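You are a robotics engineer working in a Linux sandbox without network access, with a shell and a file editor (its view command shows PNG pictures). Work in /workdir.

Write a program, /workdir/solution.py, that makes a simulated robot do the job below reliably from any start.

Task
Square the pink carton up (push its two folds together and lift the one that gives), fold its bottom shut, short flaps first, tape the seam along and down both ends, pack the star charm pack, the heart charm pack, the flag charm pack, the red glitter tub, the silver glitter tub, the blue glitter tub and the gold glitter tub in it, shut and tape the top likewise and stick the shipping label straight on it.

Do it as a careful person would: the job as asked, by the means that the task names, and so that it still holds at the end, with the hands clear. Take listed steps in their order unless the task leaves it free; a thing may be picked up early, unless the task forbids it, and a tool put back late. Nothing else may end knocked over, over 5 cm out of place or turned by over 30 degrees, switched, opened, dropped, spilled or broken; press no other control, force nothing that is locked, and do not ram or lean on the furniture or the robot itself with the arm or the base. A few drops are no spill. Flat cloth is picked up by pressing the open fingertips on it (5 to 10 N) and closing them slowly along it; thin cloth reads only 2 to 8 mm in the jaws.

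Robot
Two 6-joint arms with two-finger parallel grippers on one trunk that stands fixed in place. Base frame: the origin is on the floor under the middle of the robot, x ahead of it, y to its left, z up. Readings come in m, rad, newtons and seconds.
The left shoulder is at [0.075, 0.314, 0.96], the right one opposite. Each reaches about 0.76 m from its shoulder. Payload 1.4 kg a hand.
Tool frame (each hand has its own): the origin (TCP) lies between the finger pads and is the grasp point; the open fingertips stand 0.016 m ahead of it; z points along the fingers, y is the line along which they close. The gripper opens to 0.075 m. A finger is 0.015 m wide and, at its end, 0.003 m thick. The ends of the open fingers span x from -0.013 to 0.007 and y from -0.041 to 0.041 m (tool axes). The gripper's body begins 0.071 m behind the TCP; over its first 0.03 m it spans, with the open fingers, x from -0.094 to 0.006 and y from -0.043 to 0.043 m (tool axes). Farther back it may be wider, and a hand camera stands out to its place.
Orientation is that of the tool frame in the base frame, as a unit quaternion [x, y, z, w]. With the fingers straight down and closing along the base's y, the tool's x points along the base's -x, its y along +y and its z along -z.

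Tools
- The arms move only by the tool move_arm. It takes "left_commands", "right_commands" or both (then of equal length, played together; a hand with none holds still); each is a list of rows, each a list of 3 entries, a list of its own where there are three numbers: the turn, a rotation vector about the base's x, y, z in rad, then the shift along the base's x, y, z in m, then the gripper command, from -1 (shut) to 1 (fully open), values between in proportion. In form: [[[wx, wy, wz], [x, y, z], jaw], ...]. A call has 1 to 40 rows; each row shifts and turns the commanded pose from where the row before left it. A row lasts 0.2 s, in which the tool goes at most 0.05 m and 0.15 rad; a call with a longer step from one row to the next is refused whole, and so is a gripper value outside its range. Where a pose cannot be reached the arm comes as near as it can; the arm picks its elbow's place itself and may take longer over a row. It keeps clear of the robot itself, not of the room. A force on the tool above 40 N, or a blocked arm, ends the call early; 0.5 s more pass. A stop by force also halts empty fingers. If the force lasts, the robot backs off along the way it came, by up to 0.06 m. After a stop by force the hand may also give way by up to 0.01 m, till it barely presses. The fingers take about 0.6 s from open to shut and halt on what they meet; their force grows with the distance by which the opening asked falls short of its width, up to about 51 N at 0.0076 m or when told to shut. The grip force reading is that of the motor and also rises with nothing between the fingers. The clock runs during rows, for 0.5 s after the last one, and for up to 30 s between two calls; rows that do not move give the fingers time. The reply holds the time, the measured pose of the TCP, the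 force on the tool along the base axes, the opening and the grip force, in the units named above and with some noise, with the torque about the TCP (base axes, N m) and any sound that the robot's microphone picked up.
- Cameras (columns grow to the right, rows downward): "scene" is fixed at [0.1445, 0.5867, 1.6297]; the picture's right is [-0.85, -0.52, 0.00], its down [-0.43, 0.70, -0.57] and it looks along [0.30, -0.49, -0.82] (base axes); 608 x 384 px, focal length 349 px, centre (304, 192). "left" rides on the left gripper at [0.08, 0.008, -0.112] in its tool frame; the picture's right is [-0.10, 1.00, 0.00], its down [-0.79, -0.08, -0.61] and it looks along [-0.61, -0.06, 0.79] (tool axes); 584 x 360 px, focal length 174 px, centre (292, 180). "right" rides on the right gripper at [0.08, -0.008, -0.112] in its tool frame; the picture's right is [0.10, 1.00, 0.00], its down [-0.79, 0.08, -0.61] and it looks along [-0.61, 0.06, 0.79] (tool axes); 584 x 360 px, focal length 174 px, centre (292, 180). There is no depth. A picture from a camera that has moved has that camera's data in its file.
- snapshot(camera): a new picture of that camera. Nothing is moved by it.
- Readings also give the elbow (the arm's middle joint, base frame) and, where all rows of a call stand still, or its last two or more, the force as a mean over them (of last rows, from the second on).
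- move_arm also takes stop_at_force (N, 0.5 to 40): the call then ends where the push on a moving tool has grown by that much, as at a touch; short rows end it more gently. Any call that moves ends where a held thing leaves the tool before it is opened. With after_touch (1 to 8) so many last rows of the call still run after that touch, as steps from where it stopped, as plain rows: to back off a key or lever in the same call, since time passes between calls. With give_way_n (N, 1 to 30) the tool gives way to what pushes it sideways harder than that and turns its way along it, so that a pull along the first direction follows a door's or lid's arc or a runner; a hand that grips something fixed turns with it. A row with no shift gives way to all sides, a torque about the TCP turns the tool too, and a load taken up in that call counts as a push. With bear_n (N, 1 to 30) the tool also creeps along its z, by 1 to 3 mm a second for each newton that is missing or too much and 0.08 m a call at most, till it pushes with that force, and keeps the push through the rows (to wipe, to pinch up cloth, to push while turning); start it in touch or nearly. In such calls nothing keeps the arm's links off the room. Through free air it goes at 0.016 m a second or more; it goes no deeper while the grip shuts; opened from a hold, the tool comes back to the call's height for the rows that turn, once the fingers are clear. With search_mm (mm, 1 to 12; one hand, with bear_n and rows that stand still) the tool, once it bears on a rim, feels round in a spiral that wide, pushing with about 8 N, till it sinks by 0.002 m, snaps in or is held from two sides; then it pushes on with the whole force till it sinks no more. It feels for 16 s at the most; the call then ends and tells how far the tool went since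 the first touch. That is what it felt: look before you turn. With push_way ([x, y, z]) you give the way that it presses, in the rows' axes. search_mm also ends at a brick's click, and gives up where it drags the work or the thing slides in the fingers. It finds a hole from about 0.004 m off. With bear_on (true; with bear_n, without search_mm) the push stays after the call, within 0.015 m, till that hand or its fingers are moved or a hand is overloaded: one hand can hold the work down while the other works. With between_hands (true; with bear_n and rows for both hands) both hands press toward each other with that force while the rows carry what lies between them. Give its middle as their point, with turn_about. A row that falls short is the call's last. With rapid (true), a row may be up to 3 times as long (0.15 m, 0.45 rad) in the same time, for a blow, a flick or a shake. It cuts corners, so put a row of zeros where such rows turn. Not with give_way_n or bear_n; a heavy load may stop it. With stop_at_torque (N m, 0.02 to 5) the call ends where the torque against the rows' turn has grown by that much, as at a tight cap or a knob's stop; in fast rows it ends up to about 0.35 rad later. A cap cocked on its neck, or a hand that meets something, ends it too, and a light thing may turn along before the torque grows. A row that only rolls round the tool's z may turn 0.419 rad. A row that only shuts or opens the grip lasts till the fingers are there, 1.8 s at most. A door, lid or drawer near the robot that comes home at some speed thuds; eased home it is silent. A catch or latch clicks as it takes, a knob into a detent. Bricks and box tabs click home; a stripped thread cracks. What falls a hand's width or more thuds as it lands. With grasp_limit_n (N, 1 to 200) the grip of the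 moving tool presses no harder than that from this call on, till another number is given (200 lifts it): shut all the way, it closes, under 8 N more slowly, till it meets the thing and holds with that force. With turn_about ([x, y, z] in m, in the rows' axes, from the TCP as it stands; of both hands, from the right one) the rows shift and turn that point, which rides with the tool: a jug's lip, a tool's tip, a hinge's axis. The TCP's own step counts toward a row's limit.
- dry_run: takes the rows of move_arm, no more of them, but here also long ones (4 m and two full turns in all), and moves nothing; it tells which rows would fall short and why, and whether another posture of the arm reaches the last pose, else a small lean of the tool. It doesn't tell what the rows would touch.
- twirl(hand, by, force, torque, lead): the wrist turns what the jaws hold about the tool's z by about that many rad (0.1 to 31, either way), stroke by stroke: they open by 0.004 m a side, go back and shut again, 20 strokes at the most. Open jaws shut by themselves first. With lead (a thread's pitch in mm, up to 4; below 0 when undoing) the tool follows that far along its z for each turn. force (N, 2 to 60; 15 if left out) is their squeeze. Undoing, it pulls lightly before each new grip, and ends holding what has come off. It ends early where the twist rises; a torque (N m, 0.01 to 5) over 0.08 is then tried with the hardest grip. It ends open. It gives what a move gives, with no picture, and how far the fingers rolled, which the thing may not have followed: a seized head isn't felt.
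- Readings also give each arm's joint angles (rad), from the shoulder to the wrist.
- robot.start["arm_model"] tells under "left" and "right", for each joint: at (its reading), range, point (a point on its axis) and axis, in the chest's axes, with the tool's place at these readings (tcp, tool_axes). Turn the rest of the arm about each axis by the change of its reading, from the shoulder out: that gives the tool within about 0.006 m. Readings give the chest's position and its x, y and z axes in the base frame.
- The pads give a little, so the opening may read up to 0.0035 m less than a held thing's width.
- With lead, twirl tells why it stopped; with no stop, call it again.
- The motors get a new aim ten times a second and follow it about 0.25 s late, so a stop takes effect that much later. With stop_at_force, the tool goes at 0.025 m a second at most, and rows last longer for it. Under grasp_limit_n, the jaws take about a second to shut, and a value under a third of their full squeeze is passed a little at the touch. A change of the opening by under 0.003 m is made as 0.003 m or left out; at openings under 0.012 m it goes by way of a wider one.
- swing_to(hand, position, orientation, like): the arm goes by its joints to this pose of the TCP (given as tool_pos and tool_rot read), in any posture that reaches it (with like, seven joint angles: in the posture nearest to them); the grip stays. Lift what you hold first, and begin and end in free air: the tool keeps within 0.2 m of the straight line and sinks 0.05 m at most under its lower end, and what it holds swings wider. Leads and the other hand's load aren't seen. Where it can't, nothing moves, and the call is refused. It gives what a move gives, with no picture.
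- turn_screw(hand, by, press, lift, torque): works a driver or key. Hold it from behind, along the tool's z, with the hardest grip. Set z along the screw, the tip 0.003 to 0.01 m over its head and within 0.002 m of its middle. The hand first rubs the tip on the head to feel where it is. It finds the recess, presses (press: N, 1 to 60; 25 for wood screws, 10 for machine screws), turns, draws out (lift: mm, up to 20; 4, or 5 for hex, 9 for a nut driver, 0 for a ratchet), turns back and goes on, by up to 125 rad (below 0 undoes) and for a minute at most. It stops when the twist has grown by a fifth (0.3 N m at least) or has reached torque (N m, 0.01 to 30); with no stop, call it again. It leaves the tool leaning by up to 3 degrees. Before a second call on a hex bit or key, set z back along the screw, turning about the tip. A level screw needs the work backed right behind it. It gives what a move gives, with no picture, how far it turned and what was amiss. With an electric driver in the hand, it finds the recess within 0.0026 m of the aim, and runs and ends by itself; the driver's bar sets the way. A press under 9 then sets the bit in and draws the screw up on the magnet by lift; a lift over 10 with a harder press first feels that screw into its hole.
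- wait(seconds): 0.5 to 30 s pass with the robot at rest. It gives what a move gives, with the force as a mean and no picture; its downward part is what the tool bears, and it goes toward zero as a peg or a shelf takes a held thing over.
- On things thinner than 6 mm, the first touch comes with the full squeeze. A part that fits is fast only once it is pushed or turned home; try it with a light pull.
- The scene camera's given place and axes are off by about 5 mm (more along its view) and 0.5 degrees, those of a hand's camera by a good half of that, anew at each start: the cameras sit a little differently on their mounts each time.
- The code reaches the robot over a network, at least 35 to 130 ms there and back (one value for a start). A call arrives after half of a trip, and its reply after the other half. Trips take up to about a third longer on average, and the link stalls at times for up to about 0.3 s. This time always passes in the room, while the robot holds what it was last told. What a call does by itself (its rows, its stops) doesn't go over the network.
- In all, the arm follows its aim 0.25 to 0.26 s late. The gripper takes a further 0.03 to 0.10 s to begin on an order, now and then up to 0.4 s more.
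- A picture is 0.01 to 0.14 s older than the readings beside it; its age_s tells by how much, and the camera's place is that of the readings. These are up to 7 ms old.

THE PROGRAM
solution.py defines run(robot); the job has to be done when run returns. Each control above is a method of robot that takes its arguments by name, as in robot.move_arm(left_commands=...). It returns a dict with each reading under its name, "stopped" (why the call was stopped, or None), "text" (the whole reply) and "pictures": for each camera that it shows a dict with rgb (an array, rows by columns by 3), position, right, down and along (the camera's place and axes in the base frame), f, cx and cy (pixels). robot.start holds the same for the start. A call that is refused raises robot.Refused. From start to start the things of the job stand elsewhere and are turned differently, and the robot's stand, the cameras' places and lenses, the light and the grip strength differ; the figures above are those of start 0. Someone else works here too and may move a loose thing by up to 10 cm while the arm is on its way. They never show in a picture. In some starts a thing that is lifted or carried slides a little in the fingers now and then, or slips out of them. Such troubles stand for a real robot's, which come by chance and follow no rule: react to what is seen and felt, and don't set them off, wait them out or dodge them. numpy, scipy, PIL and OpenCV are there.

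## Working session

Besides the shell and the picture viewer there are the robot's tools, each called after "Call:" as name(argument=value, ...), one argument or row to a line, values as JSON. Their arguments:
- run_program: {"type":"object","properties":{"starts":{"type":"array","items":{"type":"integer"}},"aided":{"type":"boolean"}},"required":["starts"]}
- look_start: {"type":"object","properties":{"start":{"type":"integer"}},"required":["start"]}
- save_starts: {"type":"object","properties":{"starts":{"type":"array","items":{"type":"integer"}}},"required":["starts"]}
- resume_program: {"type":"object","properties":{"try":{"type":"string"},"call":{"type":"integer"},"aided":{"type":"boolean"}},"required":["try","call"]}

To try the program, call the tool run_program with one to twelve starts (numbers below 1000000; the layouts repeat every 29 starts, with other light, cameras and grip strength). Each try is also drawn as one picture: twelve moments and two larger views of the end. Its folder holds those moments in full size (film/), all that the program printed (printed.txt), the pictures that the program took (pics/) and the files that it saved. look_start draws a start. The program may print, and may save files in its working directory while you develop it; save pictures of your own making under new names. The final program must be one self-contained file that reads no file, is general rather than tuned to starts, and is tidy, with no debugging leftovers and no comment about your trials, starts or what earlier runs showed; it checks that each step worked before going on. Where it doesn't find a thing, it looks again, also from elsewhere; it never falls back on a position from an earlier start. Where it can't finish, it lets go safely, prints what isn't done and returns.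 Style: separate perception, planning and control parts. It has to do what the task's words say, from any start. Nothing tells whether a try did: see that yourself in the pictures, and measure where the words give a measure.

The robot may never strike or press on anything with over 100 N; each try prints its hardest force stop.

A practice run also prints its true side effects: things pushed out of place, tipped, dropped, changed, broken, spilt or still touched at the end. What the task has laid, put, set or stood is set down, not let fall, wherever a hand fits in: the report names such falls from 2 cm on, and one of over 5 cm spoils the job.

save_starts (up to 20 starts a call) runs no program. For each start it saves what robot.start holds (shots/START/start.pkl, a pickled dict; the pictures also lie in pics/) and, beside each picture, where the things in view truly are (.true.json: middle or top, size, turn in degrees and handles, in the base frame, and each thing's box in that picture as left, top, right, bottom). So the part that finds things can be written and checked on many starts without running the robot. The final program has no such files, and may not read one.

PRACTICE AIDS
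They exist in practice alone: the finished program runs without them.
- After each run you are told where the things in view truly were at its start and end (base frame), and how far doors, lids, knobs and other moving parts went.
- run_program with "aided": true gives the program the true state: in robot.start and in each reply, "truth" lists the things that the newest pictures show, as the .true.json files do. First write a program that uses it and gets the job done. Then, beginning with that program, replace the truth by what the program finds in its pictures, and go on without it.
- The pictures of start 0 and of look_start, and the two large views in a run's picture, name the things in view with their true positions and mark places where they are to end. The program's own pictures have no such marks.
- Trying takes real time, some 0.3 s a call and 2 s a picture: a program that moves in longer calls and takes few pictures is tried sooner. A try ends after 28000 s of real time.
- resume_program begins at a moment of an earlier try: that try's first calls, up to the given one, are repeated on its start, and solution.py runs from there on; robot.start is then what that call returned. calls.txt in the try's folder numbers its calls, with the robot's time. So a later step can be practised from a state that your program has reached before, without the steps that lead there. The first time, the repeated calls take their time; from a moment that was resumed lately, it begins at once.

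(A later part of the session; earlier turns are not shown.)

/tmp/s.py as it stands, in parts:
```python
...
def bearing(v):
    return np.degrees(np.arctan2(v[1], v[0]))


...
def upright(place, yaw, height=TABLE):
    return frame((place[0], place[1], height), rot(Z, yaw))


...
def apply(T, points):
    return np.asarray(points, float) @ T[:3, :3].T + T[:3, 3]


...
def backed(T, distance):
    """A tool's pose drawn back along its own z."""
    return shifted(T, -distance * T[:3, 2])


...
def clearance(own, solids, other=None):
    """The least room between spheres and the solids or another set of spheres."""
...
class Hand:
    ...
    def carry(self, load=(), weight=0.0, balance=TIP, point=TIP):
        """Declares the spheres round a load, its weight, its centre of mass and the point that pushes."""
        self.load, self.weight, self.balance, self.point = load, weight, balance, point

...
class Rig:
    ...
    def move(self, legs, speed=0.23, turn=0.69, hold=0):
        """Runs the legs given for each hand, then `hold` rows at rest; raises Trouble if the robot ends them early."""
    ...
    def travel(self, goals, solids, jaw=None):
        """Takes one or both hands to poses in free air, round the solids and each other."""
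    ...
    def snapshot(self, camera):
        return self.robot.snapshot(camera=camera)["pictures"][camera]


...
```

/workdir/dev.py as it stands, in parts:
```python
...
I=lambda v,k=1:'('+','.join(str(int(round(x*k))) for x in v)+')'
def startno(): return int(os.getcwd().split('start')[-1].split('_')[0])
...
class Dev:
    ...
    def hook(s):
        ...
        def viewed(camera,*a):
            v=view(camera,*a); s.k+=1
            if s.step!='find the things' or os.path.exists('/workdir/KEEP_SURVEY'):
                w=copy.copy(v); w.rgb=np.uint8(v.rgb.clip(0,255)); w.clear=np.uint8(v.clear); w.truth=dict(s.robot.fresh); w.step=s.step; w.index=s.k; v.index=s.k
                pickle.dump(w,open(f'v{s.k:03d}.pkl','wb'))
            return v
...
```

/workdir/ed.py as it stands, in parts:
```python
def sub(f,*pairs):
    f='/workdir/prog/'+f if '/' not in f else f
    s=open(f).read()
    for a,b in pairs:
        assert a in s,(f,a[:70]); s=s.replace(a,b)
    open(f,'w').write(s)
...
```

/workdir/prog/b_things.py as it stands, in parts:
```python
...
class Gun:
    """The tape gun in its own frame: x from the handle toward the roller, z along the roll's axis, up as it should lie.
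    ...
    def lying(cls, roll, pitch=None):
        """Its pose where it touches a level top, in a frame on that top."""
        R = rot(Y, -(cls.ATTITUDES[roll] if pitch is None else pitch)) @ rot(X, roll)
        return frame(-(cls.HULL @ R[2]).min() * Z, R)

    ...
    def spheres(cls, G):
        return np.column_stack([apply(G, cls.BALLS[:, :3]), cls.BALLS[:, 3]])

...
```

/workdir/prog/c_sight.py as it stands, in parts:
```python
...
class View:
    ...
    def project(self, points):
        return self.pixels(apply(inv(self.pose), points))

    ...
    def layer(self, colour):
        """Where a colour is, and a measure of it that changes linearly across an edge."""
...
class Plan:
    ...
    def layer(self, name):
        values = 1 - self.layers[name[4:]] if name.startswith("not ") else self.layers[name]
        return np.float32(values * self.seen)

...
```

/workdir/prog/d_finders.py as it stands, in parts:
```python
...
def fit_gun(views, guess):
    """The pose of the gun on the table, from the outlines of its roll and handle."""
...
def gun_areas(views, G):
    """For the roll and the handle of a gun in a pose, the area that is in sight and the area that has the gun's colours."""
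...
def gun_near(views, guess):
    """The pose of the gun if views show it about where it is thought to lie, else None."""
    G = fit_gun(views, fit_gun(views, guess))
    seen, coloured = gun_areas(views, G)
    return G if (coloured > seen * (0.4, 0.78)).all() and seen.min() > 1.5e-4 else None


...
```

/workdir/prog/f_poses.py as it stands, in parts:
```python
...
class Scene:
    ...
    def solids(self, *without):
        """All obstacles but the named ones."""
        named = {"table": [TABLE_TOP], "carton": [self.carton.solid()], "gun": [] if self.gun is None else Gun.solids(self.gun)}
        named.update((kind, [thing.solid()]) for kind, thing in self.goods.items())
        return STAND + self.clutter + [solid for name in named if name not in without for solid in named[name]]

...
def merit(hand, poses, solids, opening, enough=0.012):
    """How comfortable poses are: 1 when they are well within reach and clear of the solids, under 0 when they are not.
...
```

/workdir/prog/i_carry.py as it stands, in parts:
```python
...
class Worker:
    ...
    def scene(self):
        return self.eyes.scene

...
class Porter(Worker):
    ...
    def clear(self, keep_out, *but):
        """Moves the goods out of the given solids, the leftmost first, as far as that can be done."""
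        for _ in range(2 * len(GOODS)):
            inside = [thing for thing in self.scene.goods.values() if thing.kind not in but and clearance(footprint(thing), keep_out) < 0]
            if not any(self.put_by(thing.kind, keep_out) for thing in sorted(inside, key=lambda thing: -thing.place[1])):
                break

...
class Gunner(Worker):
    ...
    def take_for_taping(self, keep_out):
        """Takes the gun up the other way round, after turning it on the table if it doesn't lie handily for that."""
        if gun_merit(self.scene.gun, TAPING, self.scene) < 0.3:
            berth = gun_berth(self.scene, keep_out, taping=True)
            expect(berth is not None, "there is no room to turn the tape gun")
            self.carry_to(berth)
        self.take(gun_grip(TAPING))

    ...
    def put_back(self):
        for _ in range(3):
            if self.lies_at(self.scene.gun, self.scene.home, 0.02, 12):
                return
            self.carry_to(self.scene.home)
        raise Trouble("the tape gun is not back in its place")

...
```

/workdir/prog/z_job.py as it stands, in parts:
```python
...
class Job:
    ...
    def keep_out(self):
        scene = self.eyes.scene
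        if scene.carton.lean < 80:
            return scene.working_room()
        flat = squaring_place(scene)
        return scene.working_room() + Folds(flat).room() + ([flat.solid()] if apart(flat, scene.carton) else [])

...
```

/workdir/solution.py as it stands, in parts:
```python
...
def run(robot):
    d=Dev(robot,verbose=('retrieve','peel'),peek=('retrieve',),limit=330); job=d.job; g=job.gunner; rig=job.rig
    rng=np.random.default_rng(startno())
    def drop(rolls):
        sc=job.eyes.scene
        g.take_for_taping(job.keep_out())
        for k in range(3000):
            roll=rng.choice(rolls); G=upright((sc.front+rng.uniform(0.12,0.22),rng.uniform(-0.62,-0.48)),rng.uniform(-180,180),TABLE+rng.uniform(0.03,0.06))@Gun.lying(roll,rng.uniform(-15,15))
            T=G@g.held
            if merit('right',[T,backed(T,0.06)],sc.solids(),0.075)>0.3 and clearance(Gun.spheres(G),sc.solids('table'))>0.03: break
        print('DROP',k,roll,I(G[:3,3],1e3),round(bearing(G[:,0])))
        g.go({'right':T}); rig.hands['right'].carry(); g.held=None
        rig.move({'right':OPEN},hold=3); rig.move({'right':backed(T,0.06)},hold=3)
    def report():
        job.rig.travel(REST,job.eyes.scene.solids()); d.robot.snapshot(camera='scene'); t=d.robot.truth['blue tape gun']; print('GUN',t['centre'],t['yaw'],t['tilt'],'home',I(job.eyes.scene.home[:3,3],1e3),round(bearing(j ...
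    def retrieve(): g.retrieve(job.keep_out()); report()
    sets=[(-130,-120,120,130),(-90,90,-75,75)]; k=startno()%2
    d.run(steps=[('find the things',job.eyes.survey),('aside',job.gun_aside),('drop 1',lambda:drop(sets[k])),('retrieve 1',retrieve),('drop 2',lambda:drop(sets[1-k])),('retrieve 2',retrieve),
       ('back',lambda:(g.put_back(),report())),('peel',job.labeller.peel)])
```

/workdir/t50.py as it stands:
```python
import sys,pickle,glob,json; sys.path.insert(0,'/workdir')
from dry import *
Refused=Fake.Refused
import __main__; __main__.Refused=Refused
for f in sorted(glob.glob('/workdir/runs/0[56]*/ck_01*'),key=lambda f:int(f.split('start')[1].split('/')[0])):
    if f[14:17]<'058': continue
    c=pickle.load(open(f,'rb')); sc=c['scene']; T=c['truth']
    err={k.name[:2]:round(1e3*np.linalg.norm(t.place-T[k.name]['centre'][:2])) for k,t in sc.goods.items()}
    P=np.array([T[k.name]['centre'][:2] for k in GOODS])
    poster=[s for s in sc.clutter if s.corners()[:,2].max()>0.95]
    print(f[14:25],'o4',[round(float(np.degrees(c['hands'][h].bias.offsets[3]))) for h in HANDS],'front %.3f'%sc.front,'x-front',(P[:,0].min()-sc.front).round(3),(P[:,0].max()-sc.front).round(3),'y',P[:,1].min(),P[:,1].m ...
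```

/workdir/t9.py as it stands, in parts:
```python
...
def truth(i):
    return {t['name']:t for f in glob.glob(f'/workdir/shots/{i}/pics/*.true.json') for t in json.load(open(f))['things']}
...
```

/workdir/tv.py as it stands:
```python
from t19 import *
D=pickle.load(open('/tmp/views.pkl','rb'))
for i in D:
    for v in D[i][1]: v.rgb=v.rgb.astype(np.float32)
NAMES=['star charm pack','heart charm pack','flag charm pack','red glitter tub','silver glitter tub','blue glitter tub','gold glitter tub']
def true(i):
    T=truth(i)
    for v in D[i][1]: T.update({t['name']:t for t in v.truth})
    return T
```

```bash
cd /workdir; cat t62.py; cat vw.py | head -30; python3 vw.py 2 062_start14:22 062_start14:23 062_start14:32 062_start24:23
```

```text
from tv import *
import d_finders
def load(r,k):
    v=pickle.load(open(f'runs/{r}/v{k:03d}.pkl','rb')); v.rgb=np.float32(v.rgb); v.clear=np.float32(v.clear); v.layers={}; return v
ga=d_finders.gun_areas
ims=[]
def show(V,G):
    row=[]
    for v in V:
        im=np.uint8(v.rgb.clip(0,255)*(0.5+0.5*v.clear[...,None])).copy(); m=np.maximum(v.layer('orange')[0],v.layer('blue')[0])>0
        im[m]=im[m]//2+np.uint8([0,120,0])
        for p in (Gun.ROLL,Gun.HANDLE,Gun.PLATE): cv2.polylines(im,[cv2.convexHull(np.int32(v.project(apply(G,p))))],True,(255,0,0),1)
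        row.append(cv2.resize(im,(584,360))[::-1,::-1])
    ims.append(np.hstack(row))
def g(V,G):
    a=ga(V,G); print(Gun.attitude(G),G[:3,3],bearing(G[:,0]),np.round(a*1e4).tolist()); show(V,G); return a
d_finders.gun_areas=g
find_gun([load('061_start18',k) for k in (136,137)],Gun.ATTITUDES)
cv2.imwrite('v/a.png',np.vstack(ims)[...,::-1])
"""python3 vw.py cols RUN_startS:k[:x,y,w,h,zoom] ..: saved views, whole"""
import sys,pickle; sys.path.insert(0,'/workdir/prog')
from z_job import *
cols=int(sys.argv[1]); ims=[]
for a in sys.argv[2:]:
    r,k,*c=a.split(':'); v=pickle.load(open(f'/workdir/runs/{r}/v{int(k):03d}.pkl','rb')); im=v.rgb
    if c: x,y,w,h=map(int,c[0].split(',')); im=im[y:y+h,x:x+w]
    im=cv2.resize(im,(608,384),interpolation=cv2.INTER_CUBIC)
    if v.camera!='scene': im=im[::-1,::-1].copy()
    cv2.putText(im,a[4:],(4,16),0,0.5,(0,255,0),1); ims.append(im)
while len(ims)%cols: ims.append(ims[0]*0)
cv2.imwrite('/workdir/v/a.png',np.vstack([np.hstack(ims[i:i+cols]) for i in range(0,len(ims),cols)])[...,::-1])
```

View /workdir/v/a.png

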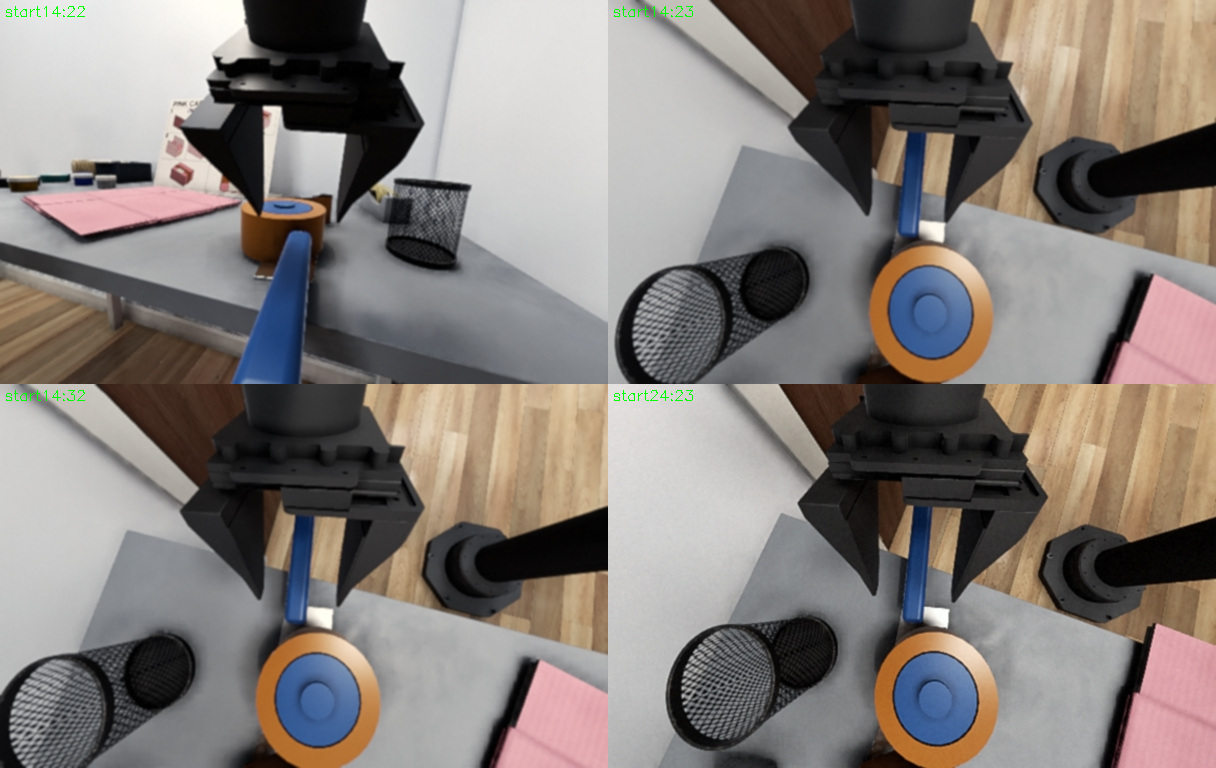

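```bash
cd /workdir; cat > t65.py <<'E'
from tv import *
import d_finders,glob
def load(r,k):
    v=pickle.load(open(f'runs/{r}/v{k:03d}.pkl','rb')); v.rgb=np.float32(v.rgb); v.clear=np.float32(v.clear); v.layers={}; return v
ims=[]
def show(V,G):
    row=[]
    for v in V:
        im=np.uint8(v.rgb.clip(0,255)*(0.5+0.5*v.clear[...,None])).copy(); m=np.maximum(v.layer('orange')[0],v.layer('blue')[0])>0
        im[m]=im[m]//2+np.uint8([0,120,0])
        for p in (Gun.ROLL,Gun.HANDLE,Gun.PLATE): cv2.polylines(im,[cv2.convexHull(np.int32(v.project(apply(G,p))))],True,(255,0,0),1)
        row.append(cv2.resize(im,(584,360))[::-1,::-1])
    ims.append(np.hstack(row))
for r,k,g in (('062_start14',23,(0.421,-0.732,9)),('062_start14',32,(0.421,-0.732,9)),('062_start24',23,(0.481,-0.707,15)),('062_start23',23,(0.415,-0.735,10))):
    v=load(r,k); G=upright(g[:2],g[2])@Gun.lying(0); G[:2,3]=g[:2]
    G=fit_gun([v],fit_gun([v],G)); print(r,k,G[:3,3],bearing(G[:,0]),np.round(gun_areas([v],G)*1e4,2).tolist(),v.truth.keys()); show([v],G)
cv2.imwrite('v/a.png',np.vstack([np.hstack(ims[:2]),np.hstack(ims[2:])])[...,::-1])
E
python3 t65.py; grep -n "def past_plate" -A12 prog/d_finders.py; grep -n "^class Gun" -A62 prog/b_things.py
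```

```text
062_start14 23 [  0.4  -0.7   0.8] 8.554293191061243 [[144.69, 25.93], [98.58, 20.03]] dict_keys(['pink carton', 'star charm pack', 'pink carton inside', 'flag charm pack', 'silver glitter tub', 'blue glitter tub', 'gold glitter tub', 'shipping label', 'blue tape gun', 'pen pot', 'pink carton right bottom flap', 'pink carton right wall', 'ball of twine', 'pink carton right top flap', 'pink carton back bottom flap', 'pink carton back wall'])
062_start14 32 [  0.4  -0.7   0.8] 8.64134179155851 [[143.58, 26.58], [100.8, 20.48]] dict_keys(['pink carton', 'pink carton inside', 'heart charm pack', 'flag charm pack', 'red glitter tub', 'silver glitter tub', 'gold glitter tub', 'blue tape gun', 'pink carton left bottom flap', 'pen pot', 'pink carton front bottom flap', 'pink carton left wall', 'pink carton back bottom flap', 'pink carton left top flap', 'pink carton front top flap', 'pink carton back wall'])
062_start24 23 [  0.5  -0.7   0.8] 14.258425476879241 [[144.56, 27.14], [98.81, 22.32]] dict_keys(['pink carton', 'star charm pack', 'pink carton inside', 'heart charm pack', 'flag charm pack', 'red glitter tub', 'silver glitter tub', 'blue glitter tub', 'gold glitter tub', 'shipping label', 'blue tape gun', 'pen pot', 'tape dispenser', 'pink carton right bottom flap', 'pink carton right wall', 'ball of twine'])
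062_start23 23 [  0.4  -0.7   0.8] 9.303620134942845 [[145.1, 26.29], [103.21, 21.46]] dict_keys(['pink carton', 'star charm pack', 'pink carton inside', 'heart charm pack', 'flag charm pack', 'red glitter tub', 'silver glitter tub', 'blue glitter tub', 'gold glitter tub', 'shipping label', 'blue tape gun', 'pen pot', 'pink carton right bottom flap', 'ball of twine', 'pink carton back bottom flap', 'pink carton back wall'])
186:def past_plate(views, G):
187-    """The views without what the gun's side plate hides in them."""
188-    return [view.without([apply(G, Gun.PLATE)]) if apply(inv(G), view.pose[:3, 3])[2] < Gun.PLATE[0, 2] else view for view in views]
189-
190-
191-def fit_gun(views, guess):
192-    """The pose of the gun on the table, from the outlines of its roll and handle."""
193-    def pose(x):
194-        return frame(guess[:3, 3] + x[:3], matrix(x[3:]) @ guess[:3, :3])
195-
196-    slack = 1e-4 if Gun.attitude(guess) == 0 else 0.02
197-    prior, poses = spread(0.012, 0.012, 1e-4, slack, slack, 0.12), [view.pose for view in views]
198-    return pose(fit_outline(lambda x: (Gun.parts(pose(x)), poses), np.zeros(6), prior, past_plate(views, guess), (14, 9, 6, 4, 3)).values)
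203:class Gun:
204-    """The tape gun in its own frame: x from the handle toward the roller, z along the roll's axis, up as it should lie.
205-
206-    `ATTITUDES` gives its pitch for each roll about the handle at which it may come to rest after a fall. `TIPPING` gives
207-    the roll and pitch in which it is let go to get it nearer to lying right, and the roll at which it then rests.
208-    """
209-
210-    WEIGHT, WIDTH, THICKNESS = 3.6, 0.023, 0.032
211-    HUB, ROLLER, BALANCE, GRIP = vec(0.038, 0.011, 0), vec(0.1435, -0.0525, 0), vec(0.03, 0, 0), vec(-0.055, -0.017, -0.006)
212-    BALLS = np.array([(0.036, 0.0115, 0, 0.058), (0.135, -0.045, 0, 0.034), (0.09, -0.02, 0, 0.04),
213-                      *[(x, -0.017, 0, 0.02) for x in (-0.05, -0.08, -0.11, -0.14)]])
214-    ROLL, CORE = drum(HUB, 0.054, -0.027, 0.023), drum(HUB, 0.0365, 0.0225, 0.0228)
215-    HANDLE = np.vstack([block((-0.152, -0.017 - y, -z), (-0.024, -0.017 + y, z)) for y, z in ((0.011, 0.01), (0.005, 0.016))])
216-    PLATE = np.array([(x, y, -0.029) for x, y in ((-0.035, -0.035), (-0.035, 0.022), (0.07, 0.022), (0.149, -0.049), (0.142, -0.061))])
217-    HULL = np.vstack([ROLL, HANDLE, PLATE, drum(ROLLER, 0.01, -0.027, 0.025)])
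218-    ATTITUDES = {0: 0.0, 180: 4.0, -90: 21.5, 90: 6.7}
219-    TIPPING = {180: (-95, 6.0, -90), -90: (-40, 0.0, 0), 90: (40, 3.0, 0)}
220-
221-    @classmethod
222-    def lying(cls, roll, pitch=None):
223-        """Its pose where it touches a level top, in a frame on that top."""
224-        R = rot(Y, -(cls.ATTITUDES[roll] if pitch is None else pitch)) @ rot(X, roll)
225-        return frame(-(cls.HULL @ R[2]).min() * Z, R)
226-
227-    @classmethod
228-    def attitude(cls, G):
229-        return max(cls.ATTITUDES, key=lambda roll: G[2, 1] * sin(roll) + G[2, 2] * cos(roll))
230-
231-    @classmethod
232-    def parts(cls, G):
233-        core = cls.CORE - 0.049 * Z * (G[2, 2] < -0.5)
234-        return {"orange": [apply(G, cls.ROLL)], "blue": [apply(G, core), apply(G, cls.HANDLE)]}
235-
236-    @classmethod
237-    def spheres(cls, G):
238-        return np.column_stack([apply(G, cls.BALLS[:, :3]), cls.BALLS[:, 3]])
239-
240-    @staticmethod
241-    def solids(G):
242-        """Its roll, its nose and its handle."""
243-        return [Solid(G, (-0.016, -0.04, -0.029), (0.088, 0.063, 0.029)), Solid(G, (0.08, -0.063, -0.029), (0.154, 0, 0.029)),
244-                Solid(G, (-0.153, -0.029, -0.029), (0.0, -0.005, 0.017))]
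```

View /workdir/v/a.png

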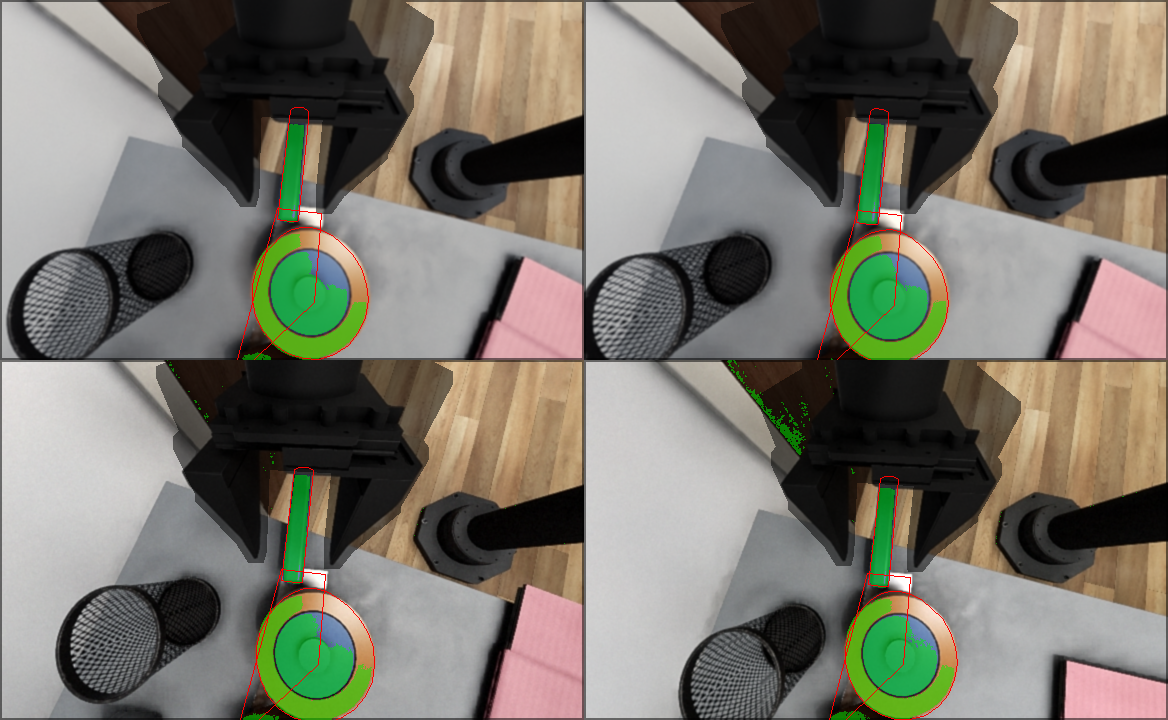

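```bash
cd /workdir; python3 - <<'E'
from ed import *
sub('prog/d_finders.py',("seen * (0.4, 0.78)","seen * (0.4, 0.7)"))
E
cat prog/n_label.py; for s in 15 23 11 21 5 3 9; do grep -h DROP runs/062_start$s/printed.txt; grep -h -i "tape gun" runs/062_start$s/*.txt | tail -1 | cut -c1-200; done; ls runs/062_start15 | head -30; python3 t50.py 062 2>&1 | tail -30
```

```text
from m_pack import *

# ---------------------------------------------------------------------------------------------------------------------
# Control: the label
# ---------------------------------------------------------------------------------------------------------------------


class Labeller(Worker):
    """Peels the label off its feeder with the left hand and sticks it on the top, along the seam.

    `sticker` is set while the label is in the fingers.
    """

    sticker, laid = None, False

    def take_stock(self):
        """The hands that hold the label."""
        return [] if self.sticker is None else ["left"]

    def peel(self):
        rig = self.rig
        self.go({"right": vantage("right", self.scene.carton, self.scene.solids())})
        self.eyes.label()
        sticker = Sticker(self.scene)
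        expect(sticker.merit > BRUSHING, "the label can't be reached")
        T = sticker.feeder @ sticker.pinch(sticker.dip)
        self.go({"left": shifted(backed(T, 0.04), -0.004 * Z)}, jaw_for(Sticker.OPENING))
        rig.track({"left": shifted(backed(T, 0.03), -0.002 * Z)}, speed=0.08)
        rig.track({"left": backed(T, 0.018)}, speed=0.08)
        rig.track({"left": T}, speed=0.04)
        rig.move({"left": T})
        rig.move({"left": SHUT}, hold=3)
        rig.move({"left": sticker.peeling()}, speed=0.04)
        expect(not self.eyes.label_on_feeder(), "the label has stayed on its feeder")
        self.sticker = sticker

    def stick(self):
        if self.laid:
            return
        if self.sticker is None:
            self.peel()
        rig, scene, sticker = self.rig, self.scene, self.sticker
        rig.hands["left"].carry([(0, 0, 0.055, 0.045)])
        self.go({"left": sticker.laying(scene.carton)[0]})
        rig.hands["left"].carry()
        carton = self.eyes.carton(scene.carton, ["right"], lean=2)
        self.go({"right": Sticker.pinning(carton, 0.09)}, SHUT)
        for T in sticker.laying(carton):
            rig.track({"left": T}, speed=0.05)
        rig.track({"right": Sticker.pinning(carton, 0.015)}, speed=0.1)
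        rig.move({"right": [Sticker.pinning(carton), -7 * Z]}, speed=0.04, hold=1)
        self.sticker, self.laid = None, True
        rig.move({"left": (shifted(T, 0.004 * Z), jaw_for(0.014))}, hold=2)
        rig.move({"left": backed(shifted(T, 0.004 * Z), 0.035)}, speed=0.03)
        rig.relax()
        rig.move({"left": shifted(backed(T, 0.05), 0.05 * Z), "right": Sticker.pinning(carton, 0.06)}, speed=0.1)

    def smooth(self):
        """Strokes the label down, first near its middle and then near its sides."""
        rig, carton = self.rig, self.scene.carton
        self.go({"left": Sticker.stroking(carton, 0.03, 0.04), "right": Sticker.anchoring(carton, 0.04)}, SHUT)
        rig.track({"right": Sticker.anchoring(carton, 0.01)}, speed=0.1)
        rig.move({"right": [Sticker.anchoring(carton), -16 * Z]}, speed=0.04)
        rig.correct("right", gain=0.5)
        for opening in (0.014, 0.042):
            rig.track({"left": (Sticker.stroking(carton, 0.04, 0.015), jaw_for(opening))}, speed=0.12)
            rig.move({"left": [(Sticker.stroking(carton, along), -4.5 * Z) for along in (0.04, -0.046)] +
                              [Sticker.stroking(carton, -0.046, 0.025)]}, speed=0.05)
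        rig.relax()
        rig.move({"left": Sticker.stroking(carton, -0.046, 0.05), "right": Sticker.anchoring(carton, 0.05)}, speed=0.1)
        carton = self.eyes.carton(carton, lean=2)
        label = self.eyes.label_on(carton)
        expect(label is not None and abs(wrap(label.yaw - carton.yaw, 180)) < 8, "the label is not seen to lie straight on the carton")
DROP 14 -75 (496,-580,874) 50
DROP 1 -75 (474,-589,856) 78
DROP 5 -75 (493,-602,856) -12
DROP 35 -90 (587,-547,838) 63
DROP 14 -75 (535,-599,867) 77
DROP 8 75 (434,-497,871) -143
DROP 50 -75 (439,-508,844) 59
calls.txt
ck_01_86.20.pkl
ck_02_87.30.pkl
ck_03_123.50.pkl
film
film.png
fit000.pkl
fit026.pkl
fit029.pkl
fit034.pkl
fit037.pkl
fit042.pkl
fit045.pkl
pics
printed.txt
solution.py
v021.pkl
v022.pkl
v023.pkl
v024.pkl
v025.pkl
v026.pkl
v027.pkl
v028.pkl
v029.pkl
v030.pkl
v031.pkl
v032.pkl
v033.pkl
v034.pkl
059_start14 o4 [2, -4] front 0.334 x-front 0.078 0.28 y -0.095 0.131 poster [(0.34, -0.19)] 7 {}
062_start15 o4 [-1, 1] front 0.330 x-front 0.055 0.27 y -0.071 0.121 poster [(0.33, -0.08)] 7 {'fl': 11}
061_start15 o4 [-1, 1] front 0.330 x-front 0.055 0.27 y -0.071 0.121 poster [] 7 {'fl': 381}
058_start16 o4 [-1, 3] front 0.338 x-front 0.032 0.277 y -0.108 0.204 poster [(0.36, -0.07)] 7 {}
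061_start17 o4 [-6, 2] front 0.286 x-front 0.036 0.27 y 0.036 0.275 poster [(0.37, -0.05)] 7 {}
058_start18 o4 [-4, 1] front 0.286 x-front 0.051 0.318 y 0.06 0.268 poster [(0.37, -0.01)] 7 {}
062_start18 o4 [-4, 1] front 0.286 x-front 0.051 0.318 y 0.06 0.268 poster [(0.37, -0.01)] 7 {}
060_start18 o4 [-4, 1] front 0.286 x-front 0.051 0.318 y 0.06 0.268 poster [(0.37, -0.01)] 7 {}
059_start18 o4 [-4, 1] front 0.286 x-front 0.051 0.318 y 0.06 0.268 poster [(0.37, -0.01)] 7 {}
061_start18 o4 [-4, 1] front 0.286 x-front 0.051 0.318 y 0.06 0.268 poster [(0.37, -0.01)] 7 {}
059_start19 o4 [-1, 2] front 0.334 x-front 0.027 0.266 y -0.125 0.128 poster [(0.37, -0.12)] 7 {}
059_start20 o4 [1, 0] front 0.334 x-front 0.068 0.385 y -0.079 0.197 poster [(0.35, -0.15)] 7 {}
061_start21 o4 [0, -8] front 0.374 x-front 0.063 0.271 y -0.052 0.196 poster [(0.35, -0.09)] 7 {}
062_start21 o4 [0, -8] front 0.374 x-front 0.063 0.271 y -0.052 0.196 poster [(0.35, -0.09)] 7 {}
059_start22 o4 [-1, -1] front 0.334 x-front 0.018 0.249 y 0.003 0.231 poster [(0.33, 0.06)] 7 {}
058_start22 o4 [-1, -1] front 0.334 x-front 0.018 0.249 y 0.003 0.231 poster [(0.34, 0.06)] 7 {}
062_start23 o4 [0, 2] front 0.334 x-front 0.067 0.372 y -0.036 0.179 poster [(0.37, -0.13)] 7 {}
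061_start23 o4 [0, 2] front 0.334 x-front 0.067 0.372 y -0.036 0.179 poster [(0.37, -0.13)] 7 {}
062_start24 o4 [0, 2] front 0.378 x-front 0.089 0.311 y -0.104 0.197 poster [(0.37, -0.12)] 7 {}
060_start24 o4 [0, 2] front 0.378 x-front 0.089 0.311 y -0.104 0.197 poster [(0.37, -0.12)] 7 {}
061_start24 o4 [0, 2] front 0.378 x-front 0.089 0.311 y -0.104 0.197 poster [(0.37, -0.12)] 7 {}
059_start24 o4 [0, 2] front 0.378 x-front 0.089 0.311 y -0.104 0.197 poster [(0.37, -0.12)] 7 {}
058_start24 o4 [0, 2] front 0.378 x-front 0.089 0.311 y -0.104 0.197 poster [(0.37, -0.12)] 7 {}
058_start25 o4 [2, 0] front 0.238 x-front 0.045 0.308 y -0.095 0.148 poster [(0.36, -0.15)] 7 {}
062_start26 o4 [-2, 4] front 0.286 x-front 0.052 0.252 y -0.07 0.181 poster [(0.36, -0.11)] 7 {}
061_start26 o4 [-2, 4] front 0.286 x-front 0.052 0.252 y -0.07 0.181 poster [(0.36, -0.11)] 7 {}
058_start27 o4 [1, -2] front 0.374 x-front 0.073 0.301 y -0.007 0.244 poster [(0.32, -0.11)] 7 {}
058_start28 o4 [1, 5] front 0.286 x-front 0.055 0.26 y -0.011 0.167 poster [(0.33, -0.08)] 7 {}
059_start28 o4 [1, 5] front 0.286 x-front 0.055 0.26 y -0.011 0.167 poster [(0.33, -0.08)] 7 {}
060_start28 o4 [1, 5] front 0.286 x-front 0.055 0.26 y -0.011 0.167 poster [(0.33, -0.08)] 7 {}
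```

```bash
cd /workdir; cat > probe_gun.py <<'E'
import sys; sys.path.insert(0,'/workdir')
from dev import *
def run(robot):
    d=Dev(robot,verbose=('retrieve','peel'),peek=('retrieve',),limit=300); job=d.job; g=job.gunner; rig=job.rig
    rng=np.random.default_rng(startno())
    def drop(rolls):
        sc=job.eyes.scene
        g.take_for_taping(job.keep_out())
        for k in range(4000):
            roll=rng.choice(rolls if k<1500 else (-90,90,-75,75)); G=upright((sc.front+rng.uniform(0.12,0.2),rng.uniform(-0.68,-0.55)),rng.uniform(-180,180),TABLE+rng.uniform(0.02,0.05))@Gun.lying(roll,rng.uniform(-15,15))
            T=G@g.held
            if merit('right',[T,backed(T,0.06)],sc.solids(),0.075)>0.3 and clearance(Gun.spheres(G),sc.solids('table'))>0.03: break
        print('DROP',k,roll,I(G[:3,3],1e3),round(bearing(G[:,0])))
        g.go({'right':T}); rig.hands['right'].carry(); g.held=None
        rig.move({'right':OPEN},hold=3); rig.move({'right':backed(T,0.06)},hold=3)
    def report():
        job.rig.travel({'right':REST['right']},job.eyes.scene.solids()); d.robot.snapshot(camera='scene'); t=d.robot.truth['blue tape gun']; print('GUN',t['centre'],t['yaw'],t['tilt'],'home',I(job.eyes.scene.home[:3,3],1e3),round(bearing(job.eyes.scene.home[:,0])))
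    def retrieve(): g.retrieve(job.keep_out()); report()
    def peel(): job.labeller.peel(); job.rig.travel({'left':REST['left']},job.eyes.scene.solids()); d.robot.snapshot(camera='scene'); print('LABEL',d.robot.fresh.get('shipping label',{}).get('centre'))
    sets=[(-105,105,110,-110),(90,75,-90)]; k=startno()%2
    d.run(steps=[('find the things',job.eyes.survey),('peel',peel),('aside',job.gun_aside),('drop 1',lambda:drop(sets[k])),('retrieve 1',retrieve),('drop 2',lambda:drop(sets[1-k])),('retrieve 2',retrieve),
       ('back',lambda:(g.put_back(),report()))])
E
cp probe_gun.py solution.py
```

```text
(no output)
```

Call:
run_program(
  starts=[15,23,11,24,21,5,18,3,9,0,14,26],
  aided=true,
)

```text
start 15: the program ran to its end; ended at 293 s after 187 calls; force stops 0; side effects: parcel label is still touched; picture: runs/063_start15/film.png
truly, at the start (base frame, m): pink carton middle [0.444, -0.24, 0.742], turned -88.0 degrees; star charm pack middle [0.513, 0.076, 0.753], turned 114.0 degrees; pink carton inside top [0.399, -0.241, 0.818], turned -88.0 degrees; heart charm pack middle [0.407, -0.071, 0.753], turned -123.0 degrees; flag charm pack middle [0.388, 0.041, 0.753], turned -167.0 degrees; red glitter tub middle [0.561, -0.004, 0.758], turned 148.0 degrees; silver glitter tub middle [0.6, 0.116, 0.758], turned -47.0 degrees; blue glitter tub middle [0.385, 0.121, 0.758], turned 19.0 degrees; gold glitter tub middle [0.467, 0.003, 0.758], turned 99.0 degrees; shipping label middle [0.691, 0.058, 0.815], turned -104.0 degrees; pink carton left bottom flap middle [0.358, -0.208, 0.748], turned to 0.0 degrees (shut 90.0, open 0.0); ball of twine middle [0.5, 0.25, 0.775], turned 40.0 degrees; pink carton front bottom flap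 middle [0.355, -0.243, 0.742], turned to 0.0 degrees (shut 90.0, open 0.0); pink carton left wall middle [0.443, -0.205, 0.748], turned to 2.0 degrees (shut 90.0, open 0.0); pink carton back bottom flap middle [0.36, -0.393, 0.751], turned to 0.0 degrees (shut 90.0, open 0.0); pink carton left top flap middle [0.527, -0.202, 0.748], turned to 0.0 degrees (shut 90.0, open 0.0)
truly, at the end (base frame, m): pink carton middle [0.444, -0.237, 0.742], turned -89.0 degrees; star charm pack middle [0.513, 0.076, 0.753], turned 114.0 degrees; pink carton inside top [0.4, -0.238, 0.818], turned -89.0 degrees; heart charm pack middle [0.407, -0.071, 0.753], turned -123.0 degrees; flag charm pack middle [0.388, 0.041, 0.753], turned -167.0 degrees; red glitter tub middle [0.561, -0.004, 0.758], turned 148.0 degrees; silver glitter tub middle [0.6, 0.116, 0.758], turned -47.0 degrees; blue glitter tub middle [0.385, 0.121, 0.758], turned 19.0 degrees; gold glitter tub middle [0.467, 0.003, 0.758], turned 99.0 degrees; shipping label middle [0.303, 0.421, 0.988], turned 0.0 degrees; pink carton back bottom flap middle [0.358, -0.389, 0.751], turned to 0.2 degrees (shut 90.0, open 0.0); pink carton right bottom flap middle [0.363, -0.424, 0.744], turned to 0.0 degrees (shut 90.0, open 0.0); pink carton back wall middle [0.447, -0.387, 0.751], turned to 178.0 degrees (shut 90.0, open 0.0); pink carton right wall middle [0.448, -0.423, 0.744], turned to 2.0 degrees (shut 90.0, open 0.0); pink carton front bottom flap middle [0.355, -0.239, 0.742], turned to 0.0 degrees (shut 90.0, open 0.0); pink carton left bottom flap middle [0.358, -0.204, 0.748], turned to 0.3 degrees (shut 90.0, open 0.0)
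truly, parts that move: pink carton left bottom flap turns from 90 (shut) to 0 (open) degrees: 0 at the start, 0 to 0.3 on the way, 0.3 at the end; pink carton front bottom flap turns from 90 (shut) to 0 (open) degrees: 0 at the start, 0 to 0.1 on the way, 0 at the end; pink carton left wall turns from 90 (shut) to 0 (open) degrees: 2 at the start, 2 to 2 on the way, 2 at the end; pink carton back bottom flap turns from 90 (shut) to 0 (open) degrees: 0 at the start, 0 to 0.2 on the way, 0.2 at the end; pink carton left top flap turns from 90 (shut) to 0 (open) degrees: 0 at the start, 0 to 0.1 on the way, 0.1 at the end; pink carton right bottom flap turns from 90 (shut) to 0 (open) degrees: -0 at the start, -0 to 0.1 on the way, 0 at the end; pink carton back wall turns from 90 (shut) to 0 (open) degrees: 178 at the start, 178 to 178 on the way, 178 at the end; pink carton right wall turns from 90 (shut) to 0 (open) degrees: 2 at the start, 2 to 2 on the way, 2 at the end
                                                                                                                                                                                                                                                                                                                                                                                                                                                                                                                                                                                                                                                                                                                                                                                                                                                                                                                                                                                                                                                                                                                                                                                                                                                                                                                                                                                                                                                                    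                                                                                                                                                                                                                                                                                                                                                                                                                                                                                                                                                                                                                                                                                                                                                                                                                                                                                                                                                                                                                                                                                                                              .

start 23: the program ran to its end; ended at 321 s after 231 calls; force stops 0; side effects: parcel label is still touched; picture: runs/063_start23/film.png
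truly, at the start (base frame, m): pink carton middle [0.528, -0.268, 0.742], turned -86.0 degrees; star charm pack middle [0.479, -0.019, 0.753], turned -6.0 degrees; pink carton inside top [0.483, -0.271, 0.818], turned -86.0 degrees; heart charm pack middle [0.518, 0.147, 0.753], turned -83.0 degrees; flag charm pack middle [0.576, -0.036, 0.753], turned 52.0 degrees; red glitter tub middle [0.42, 0.046, 0.758], turned 178.0 degrees; silver glitter tub middle [0.401, 0.179, 0.758], turned 171.0 degrees; blue glitter tub middle [0.706, 0.114, 0.758], turned 48.0 degrees; gold glitter tub middle [0.592, 0.168, 0.758], turned 105.0 degrees; shipping label middle [0.681, -0.002, 0.815], turned -94.0 degrees; pink carton left bottom flap middle [0.44, -0.239, 0.748], turned to 0.0 degrees (shut 90.0, open 0.0); pink carton front bottom flap middle [0.439, -0.274, 0.742], turned to 0.0 degrees (shut 90.0, open 0.0); ball of twine middle [0.5, 0.25, 0.775], turned 40.0 degrees; pink carton left wall middle [0.525, -0.233, 0.748], turned to 2.0 degrees (shut 90.0, open 0.0); pink carton back bottom flap middle [0.449, -0.424, 0.751], turned to 0.0 degrees (shut 90.0, open 0.0); pink carton left top flap middle [0.61, -0.228, 0.748], turned to 0.0 degrees (shut 90.0, open 0.0)
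truly, at the end (base frame, m): pink carton middle [0.322, -0.435, 0.742], turned -29.0 degrees; star charm pack middle [0.479, -0.019, 0.753], turned -6.0 degrees; pink carton inside top [0.301, -0.474, 0.818], turned -29.0 degrees; heart charm pack middle [0.518, 0.147, 0.753], turned -83.0 degrees; flag charm pack middle [0.576, -0.036, 0.753], turned 52.0 degrees; red glitter tub middle [0.42, 0.046, 0.758], turned 178.0 degrees; silver glitter tub middle [0.401, 0.179, 0.758], turned 171.0 degrees; blue glitter tub middle [0.706, 0.114, 0.758], turned 48.0 degrees; gold glitter tub middle [0.592, 0.168, 0.758], turned 105.0 degrees; shipping label middle [0.291, 0.42, 1.035], turned 2.0 degrees; pink carton left wall middle [0.291, -0.418, 0.748], turned to 2.0 degrees (shut 90.0, open 0.0); pink carton left top flap middle [0.332, -0.344, 0.748], turned to 0.1 degrees (shut 90.0, open 0.0); pink carton left bottom flap middle [0.25, -0.492, 0.748], turned to 0.0 degrees (shut 90.0, open 0.0); pink carton front top flap middle [0.365, -0.357, 0.742], turned to 0.3 degrees (shut 90.0, open 0.0); pink carton front bottom flap middle [0.279, -0.513, 0.742], turned to 0.4 degrees (shut 90.0, open 0.0); pink carton back wall middle [0.453, -0.507, 0.751], turned to 178.0 degrees (shut 90.0, open 0.0)
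truly, parts that move: pink carton left bottom flap turns from 90 (shut) to 0 (open) degrees: 0 at the start, 0 to 0.2 on the way, 0 at the end; pink carton front bottom flap turns from 90 (shut) to 0 (open) degrees: 0 at the start, 0 to 0.4 on the way, 0.4 at the end; pink carton left wall turns from 90 (shut) to 0 (open) degrees: 2 at the start, 2 to 2 on the way, 2 at the end; pink carton back bottom flap turns from 90 (shut) to 0 (open) degrees: 0 at the start, 0 to 0.1 on the way, 0.1 at the end; pink carton left top flap turns from 90 (shut) to 0 (open) degrees: 0 at the start, 0 to 0.1 on the way, 0.1 at the end; pink carton back wall turns from 90 (shut) to 0 (open) degrees: 178 at the start, 178 to 178 on the way, 178 at the end; pink carton front top flap turns from 90 (shut) to 0 (open) degrees: 0 at the start, 0 to 0.3 on the way, 0.3 at the end; pink carton back top flap turns from 90 (shut) to 0 (open) degrees: 0 at the start, 0 to 0.4 on the way, 0.4 at the end
                                                                                                                                                                                                                                                                                                                                                                                                                                                                                                                                                                                                                                                                                                                                                                                                                                                                                                                                                                                                                                                                                                                                                                                                                                                                                                                                                                                                                                                                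                                                                                                                                                                                                                                                                                                                                                                                                                                                                                                                                                                                                                                                                                                                                                                                                                                                                                                                                                                                                                                                                                                                                  .

start 11: the program ran to its end; ended at 281 s after 189 calls; force stops 0; side effects: parcel label is still touched; picture: runs/063_start11/film.png
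truly, at the start (base frame, m): pink carton middle [0.477, -0.186, 0.742], turned -86.0 degrees; star charm pack middle [0.442, 0.076, 0.753], turned -90.0 degrees; pink carton inside top [0.433, -0.19, 0.818], turned -86.0 degrees; heart charm pack middle [0.506, 0.158, 0.753], turned 60.0 degrees; flag charm pack middle [0.519, 0.045, 0.753], turned -28.0 degrees; red glitter tub middle [0.351, 0.063, 0.758], turned -52.0 degrees; silver glitter tub middle [0.613, 0.154, 0.758], turned -170.0 degrees; blue glitter tub middle [0.389, 0.187, 0.758], turned -135.0 degrees; gold glitter tub middle [0.407, -0.012, 0.758], turned -59.0 degrees; shipping label middle [0.627, 0.01, 0.815], turned -66.0 degrees; pink carton left bottom flap middle [0.39, -0.158, 0.748], turned to 0.0 degrees (shut 90.0, open 0.0); pink carton front bottom flap middle [0.389, -0.193, 0.742], turned to 0.0 degrees (shut 90.0, open 0.0); pink carton left wall middle [0.475, -0.151, 0.748], turned to 2.0 degrees (shut 90.0, open 0.0); ball of twine middle [0.45, 0.3, 0.775], turned 40.0 degrees; pink carton back bottom flap middle [0.4, -0.342, 0.751], turned to 0.0 degrees (shut 90.0, open 0.0); pink carton left top flap middle [0.559, -0.145, 0.748], turned to 0.0 degrees (shut 90.0, open 0.0)
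truly, at the end (base frame, m): pink carton middle [0.49, -0.19, 0.746], turned -88.0 degrees; star charm pack middle [0.442, 0.076, 0.753], turned -90.0 degrees; pink carton inside top [0.445, -0.194, 0.822], turned -88.0 degrees; heart charm pack middle [0.506, 0.158, 0.753], turned 60.0 degrees; flag charm pack middle [0.519, 0.045, 0.753], turned -28.0 degrees; red glitter tub middle [0.351, 0.063, 0.758], turned -52.0 degrees; silver glitter tub middle [0.613, 0.154, 0.758], turned -170.0 degrees; blue glitter tub middle [0.389, 0.187, 0.758], turned -135.0 degrees; gold glitter tub middle [0.407, -0.012, 0.758], turned -59.0 degrees; shipping label middle [0.308, 0.419, 0.927], turned 0.0 degrees; pink carton back bottom flap middle [0.407, -0.343, 0.749], turned to 0.4 degrees (shut 90.0, open 0.0); pink carton right bottom flap middle [0.413, -0.378, 0.742], turned to -0.0 degrees (shut 90.0, open 0.0); ball of twine middle [0.45, 0.3, 0.775], turned 40.0 degrees; blue tape gun middle [0.478, -0.515, 0.77], turned 10.0 degrees; pink carton back wall middle [0.496, -0.34, 0.749], turned to 178.0 degrees (shut 90.0, open 0.0); pink carton front bottom flap middle [0.401, -0.193, 0.746], turned to 0.1 degrees (shut 90.0, open 0.0)
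truly, parts that move: pink carton left bottom flap turns from 90 (shut) to 0 (open) degrees: 0 at the start, 0 to 0.2 on the way, 0.2 at the end; pink carton front bottom flap turns from 90 (shut) to 0 (open) degrees: 0 at the start, 0 to 0.1 on the way, 0.1 at the end; pink carton left wall turns from 90 (shut) to 0 (open) degrees: 2 at the start, 2 to 2 on the way, 2 at the end; pink carton back bottom flap turns from 90 (shut) to 0 (open) degrees: 0 at the start, 0 to 0.4 on the way, 0.4 at the end; pink carton left top flap turns from 90 (shut) to 0 (open) degrees: 0 at the start, 0 to 0.2 on the way, 0.2 at the end; pink carton right bottom flap turns from 90 (shut) to 0 (open) degrees: -0 at the start, -0 to 0.1 on the way, -0 at the end; pink carton back wall turns from 90 (shut) to 0 (open) degrees: 178 at the start, 178 to 178 on the way, 178 at the end; pink carton back top flap turns from 90 (shut) to 0 (open) degrees: 0 at the start, -0.2 to 0.5 on the way, 0.4 at the end
                                                                                                                                                                                                                                                                                                                                                                                                                                                                                                                                                                                                                                                                                                                                                                                                                                                                                                                                                                                                                                                                                                                                                                                                                                                                                                                                                                                                                                                       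                                                                                                                                                                                                                                                                                                                                                                                                                                                                                                                                                                                                                                                                                                                                                                                                                                                                                                                                                                                                                                                                                                                                           .

start 24: the program ran to its end; ended at 212 s after 142 calls; force stops 0; side effects: parcel label is still touched; picture: runs/063_start24/film.png
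truly, at the start (base frame, m): pink carton middle [0.503, -0.235, 0.742], turned -92.0 degrees; star charm pack middle [0.467, -0.068, 0.753], turned 126.0 degrees; pink carton inside top [0.459, -0.233, 0.818], turned -92.0 degrees; heart charm pack middle [0.664, 0.197, 0.753], turned -180.0 degrees; flag charm pack middle [0.689, -0.104, 0.753], turned -167.0 degrees; red glitter tub middle [0.474, 0.106, 0.758], turned 125.0 degrees; silver glitter tub middle [0.51, 0.004, 0.758], turned 83.0 degrees; blue glitter tub middle [0.566, 0.092, 0.758], turned 156.0 degrees; gold glitter tub middle [0.618, 0.008, 0.758], turned -111.0 degrees; shipping label middle [0.723, 0.02, 0.815], turned -90.0 degrees; pink carton left bottom flap middle [0.419, -0.197, 0.748], turned to 0.0 degrees (shut 90.0, open 0.0); pink carton front bottom flap middle [0.414, -0.232, 0.742], turned to 0.0 degrees (shut 90.0, open 0.0); pink carton left wall middle [0.504, -0.2, 0.748], turned to 2.0 degrees (shut 90.0, open 0.0); ball of twine middle [0.55, 0.25, 0.775], turned 40.0 degrees; pink carton back bottom flap middle [0.409, -0.382, 0.751], turned to 0.0 degrees (shut 90.0, open 0.0); pink carton left top flap middle [0.589, -0.203, 0.748], turned to 0.0 degrees (shut 90.0, open 0.0)
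truly, at the end (base frame, m): pink carton middle [0.503, -0.235, 0.742], turned -92.0 degrees; star charm pack middle [0.467, -0.068, 0.753], turned 126.0 degrees; pink carton inside top [0.459, -0.233, 0.818], turned -92.0 degrees; heart charm pack middle [0.664, 0.197, 0.753], turned -180.0 degrees; flag charm pack middle [0.689, -0.104, 0.753], turned -167.0 degrees; red glitter tub middle [0.474, 0.106, 0.758], turned 125.0 degrees; silver glitter tub middle [0.51, 0.004, 0.758], turned 83.0 degrees; blue glitter tub middle [0.566, 0.092, 0.758], turned 156.0 degrees; gold glitter tub middle [0.618, 0.008, 0.758], turned -111.0 degrees; shipping label middle [0.288, 0.421, 1.042], turned 1.0 degrees; pink carton back bottom flap middle [0.409, -0.382, 0.751], turned to 0.0 degrees (shut 90.0, open 0.0); pink carton back wall middle [0.498, -0.385, 0.751], turned to 178.0 degrees (shut 90.0, open 0.0); pink carton right wall middle [0.497, -0.42, 0.744], turned to 2.0 degrees (shut 90.0, open 0.0); pink carton front bottom flap middle [0.414, -0.232, 0.742], turned to 0.0 degrees (shut 90.0, open 0.0); pink carton left bottom flap middle [0.419, -0.197, 0.748], turned to 0.0 degrees (shut 90.0, open 0.0); pink carton back top flap middle [0.587, -0.388, 0.751], turned to 0.0 degrees (shut 90.0, open 0.0)
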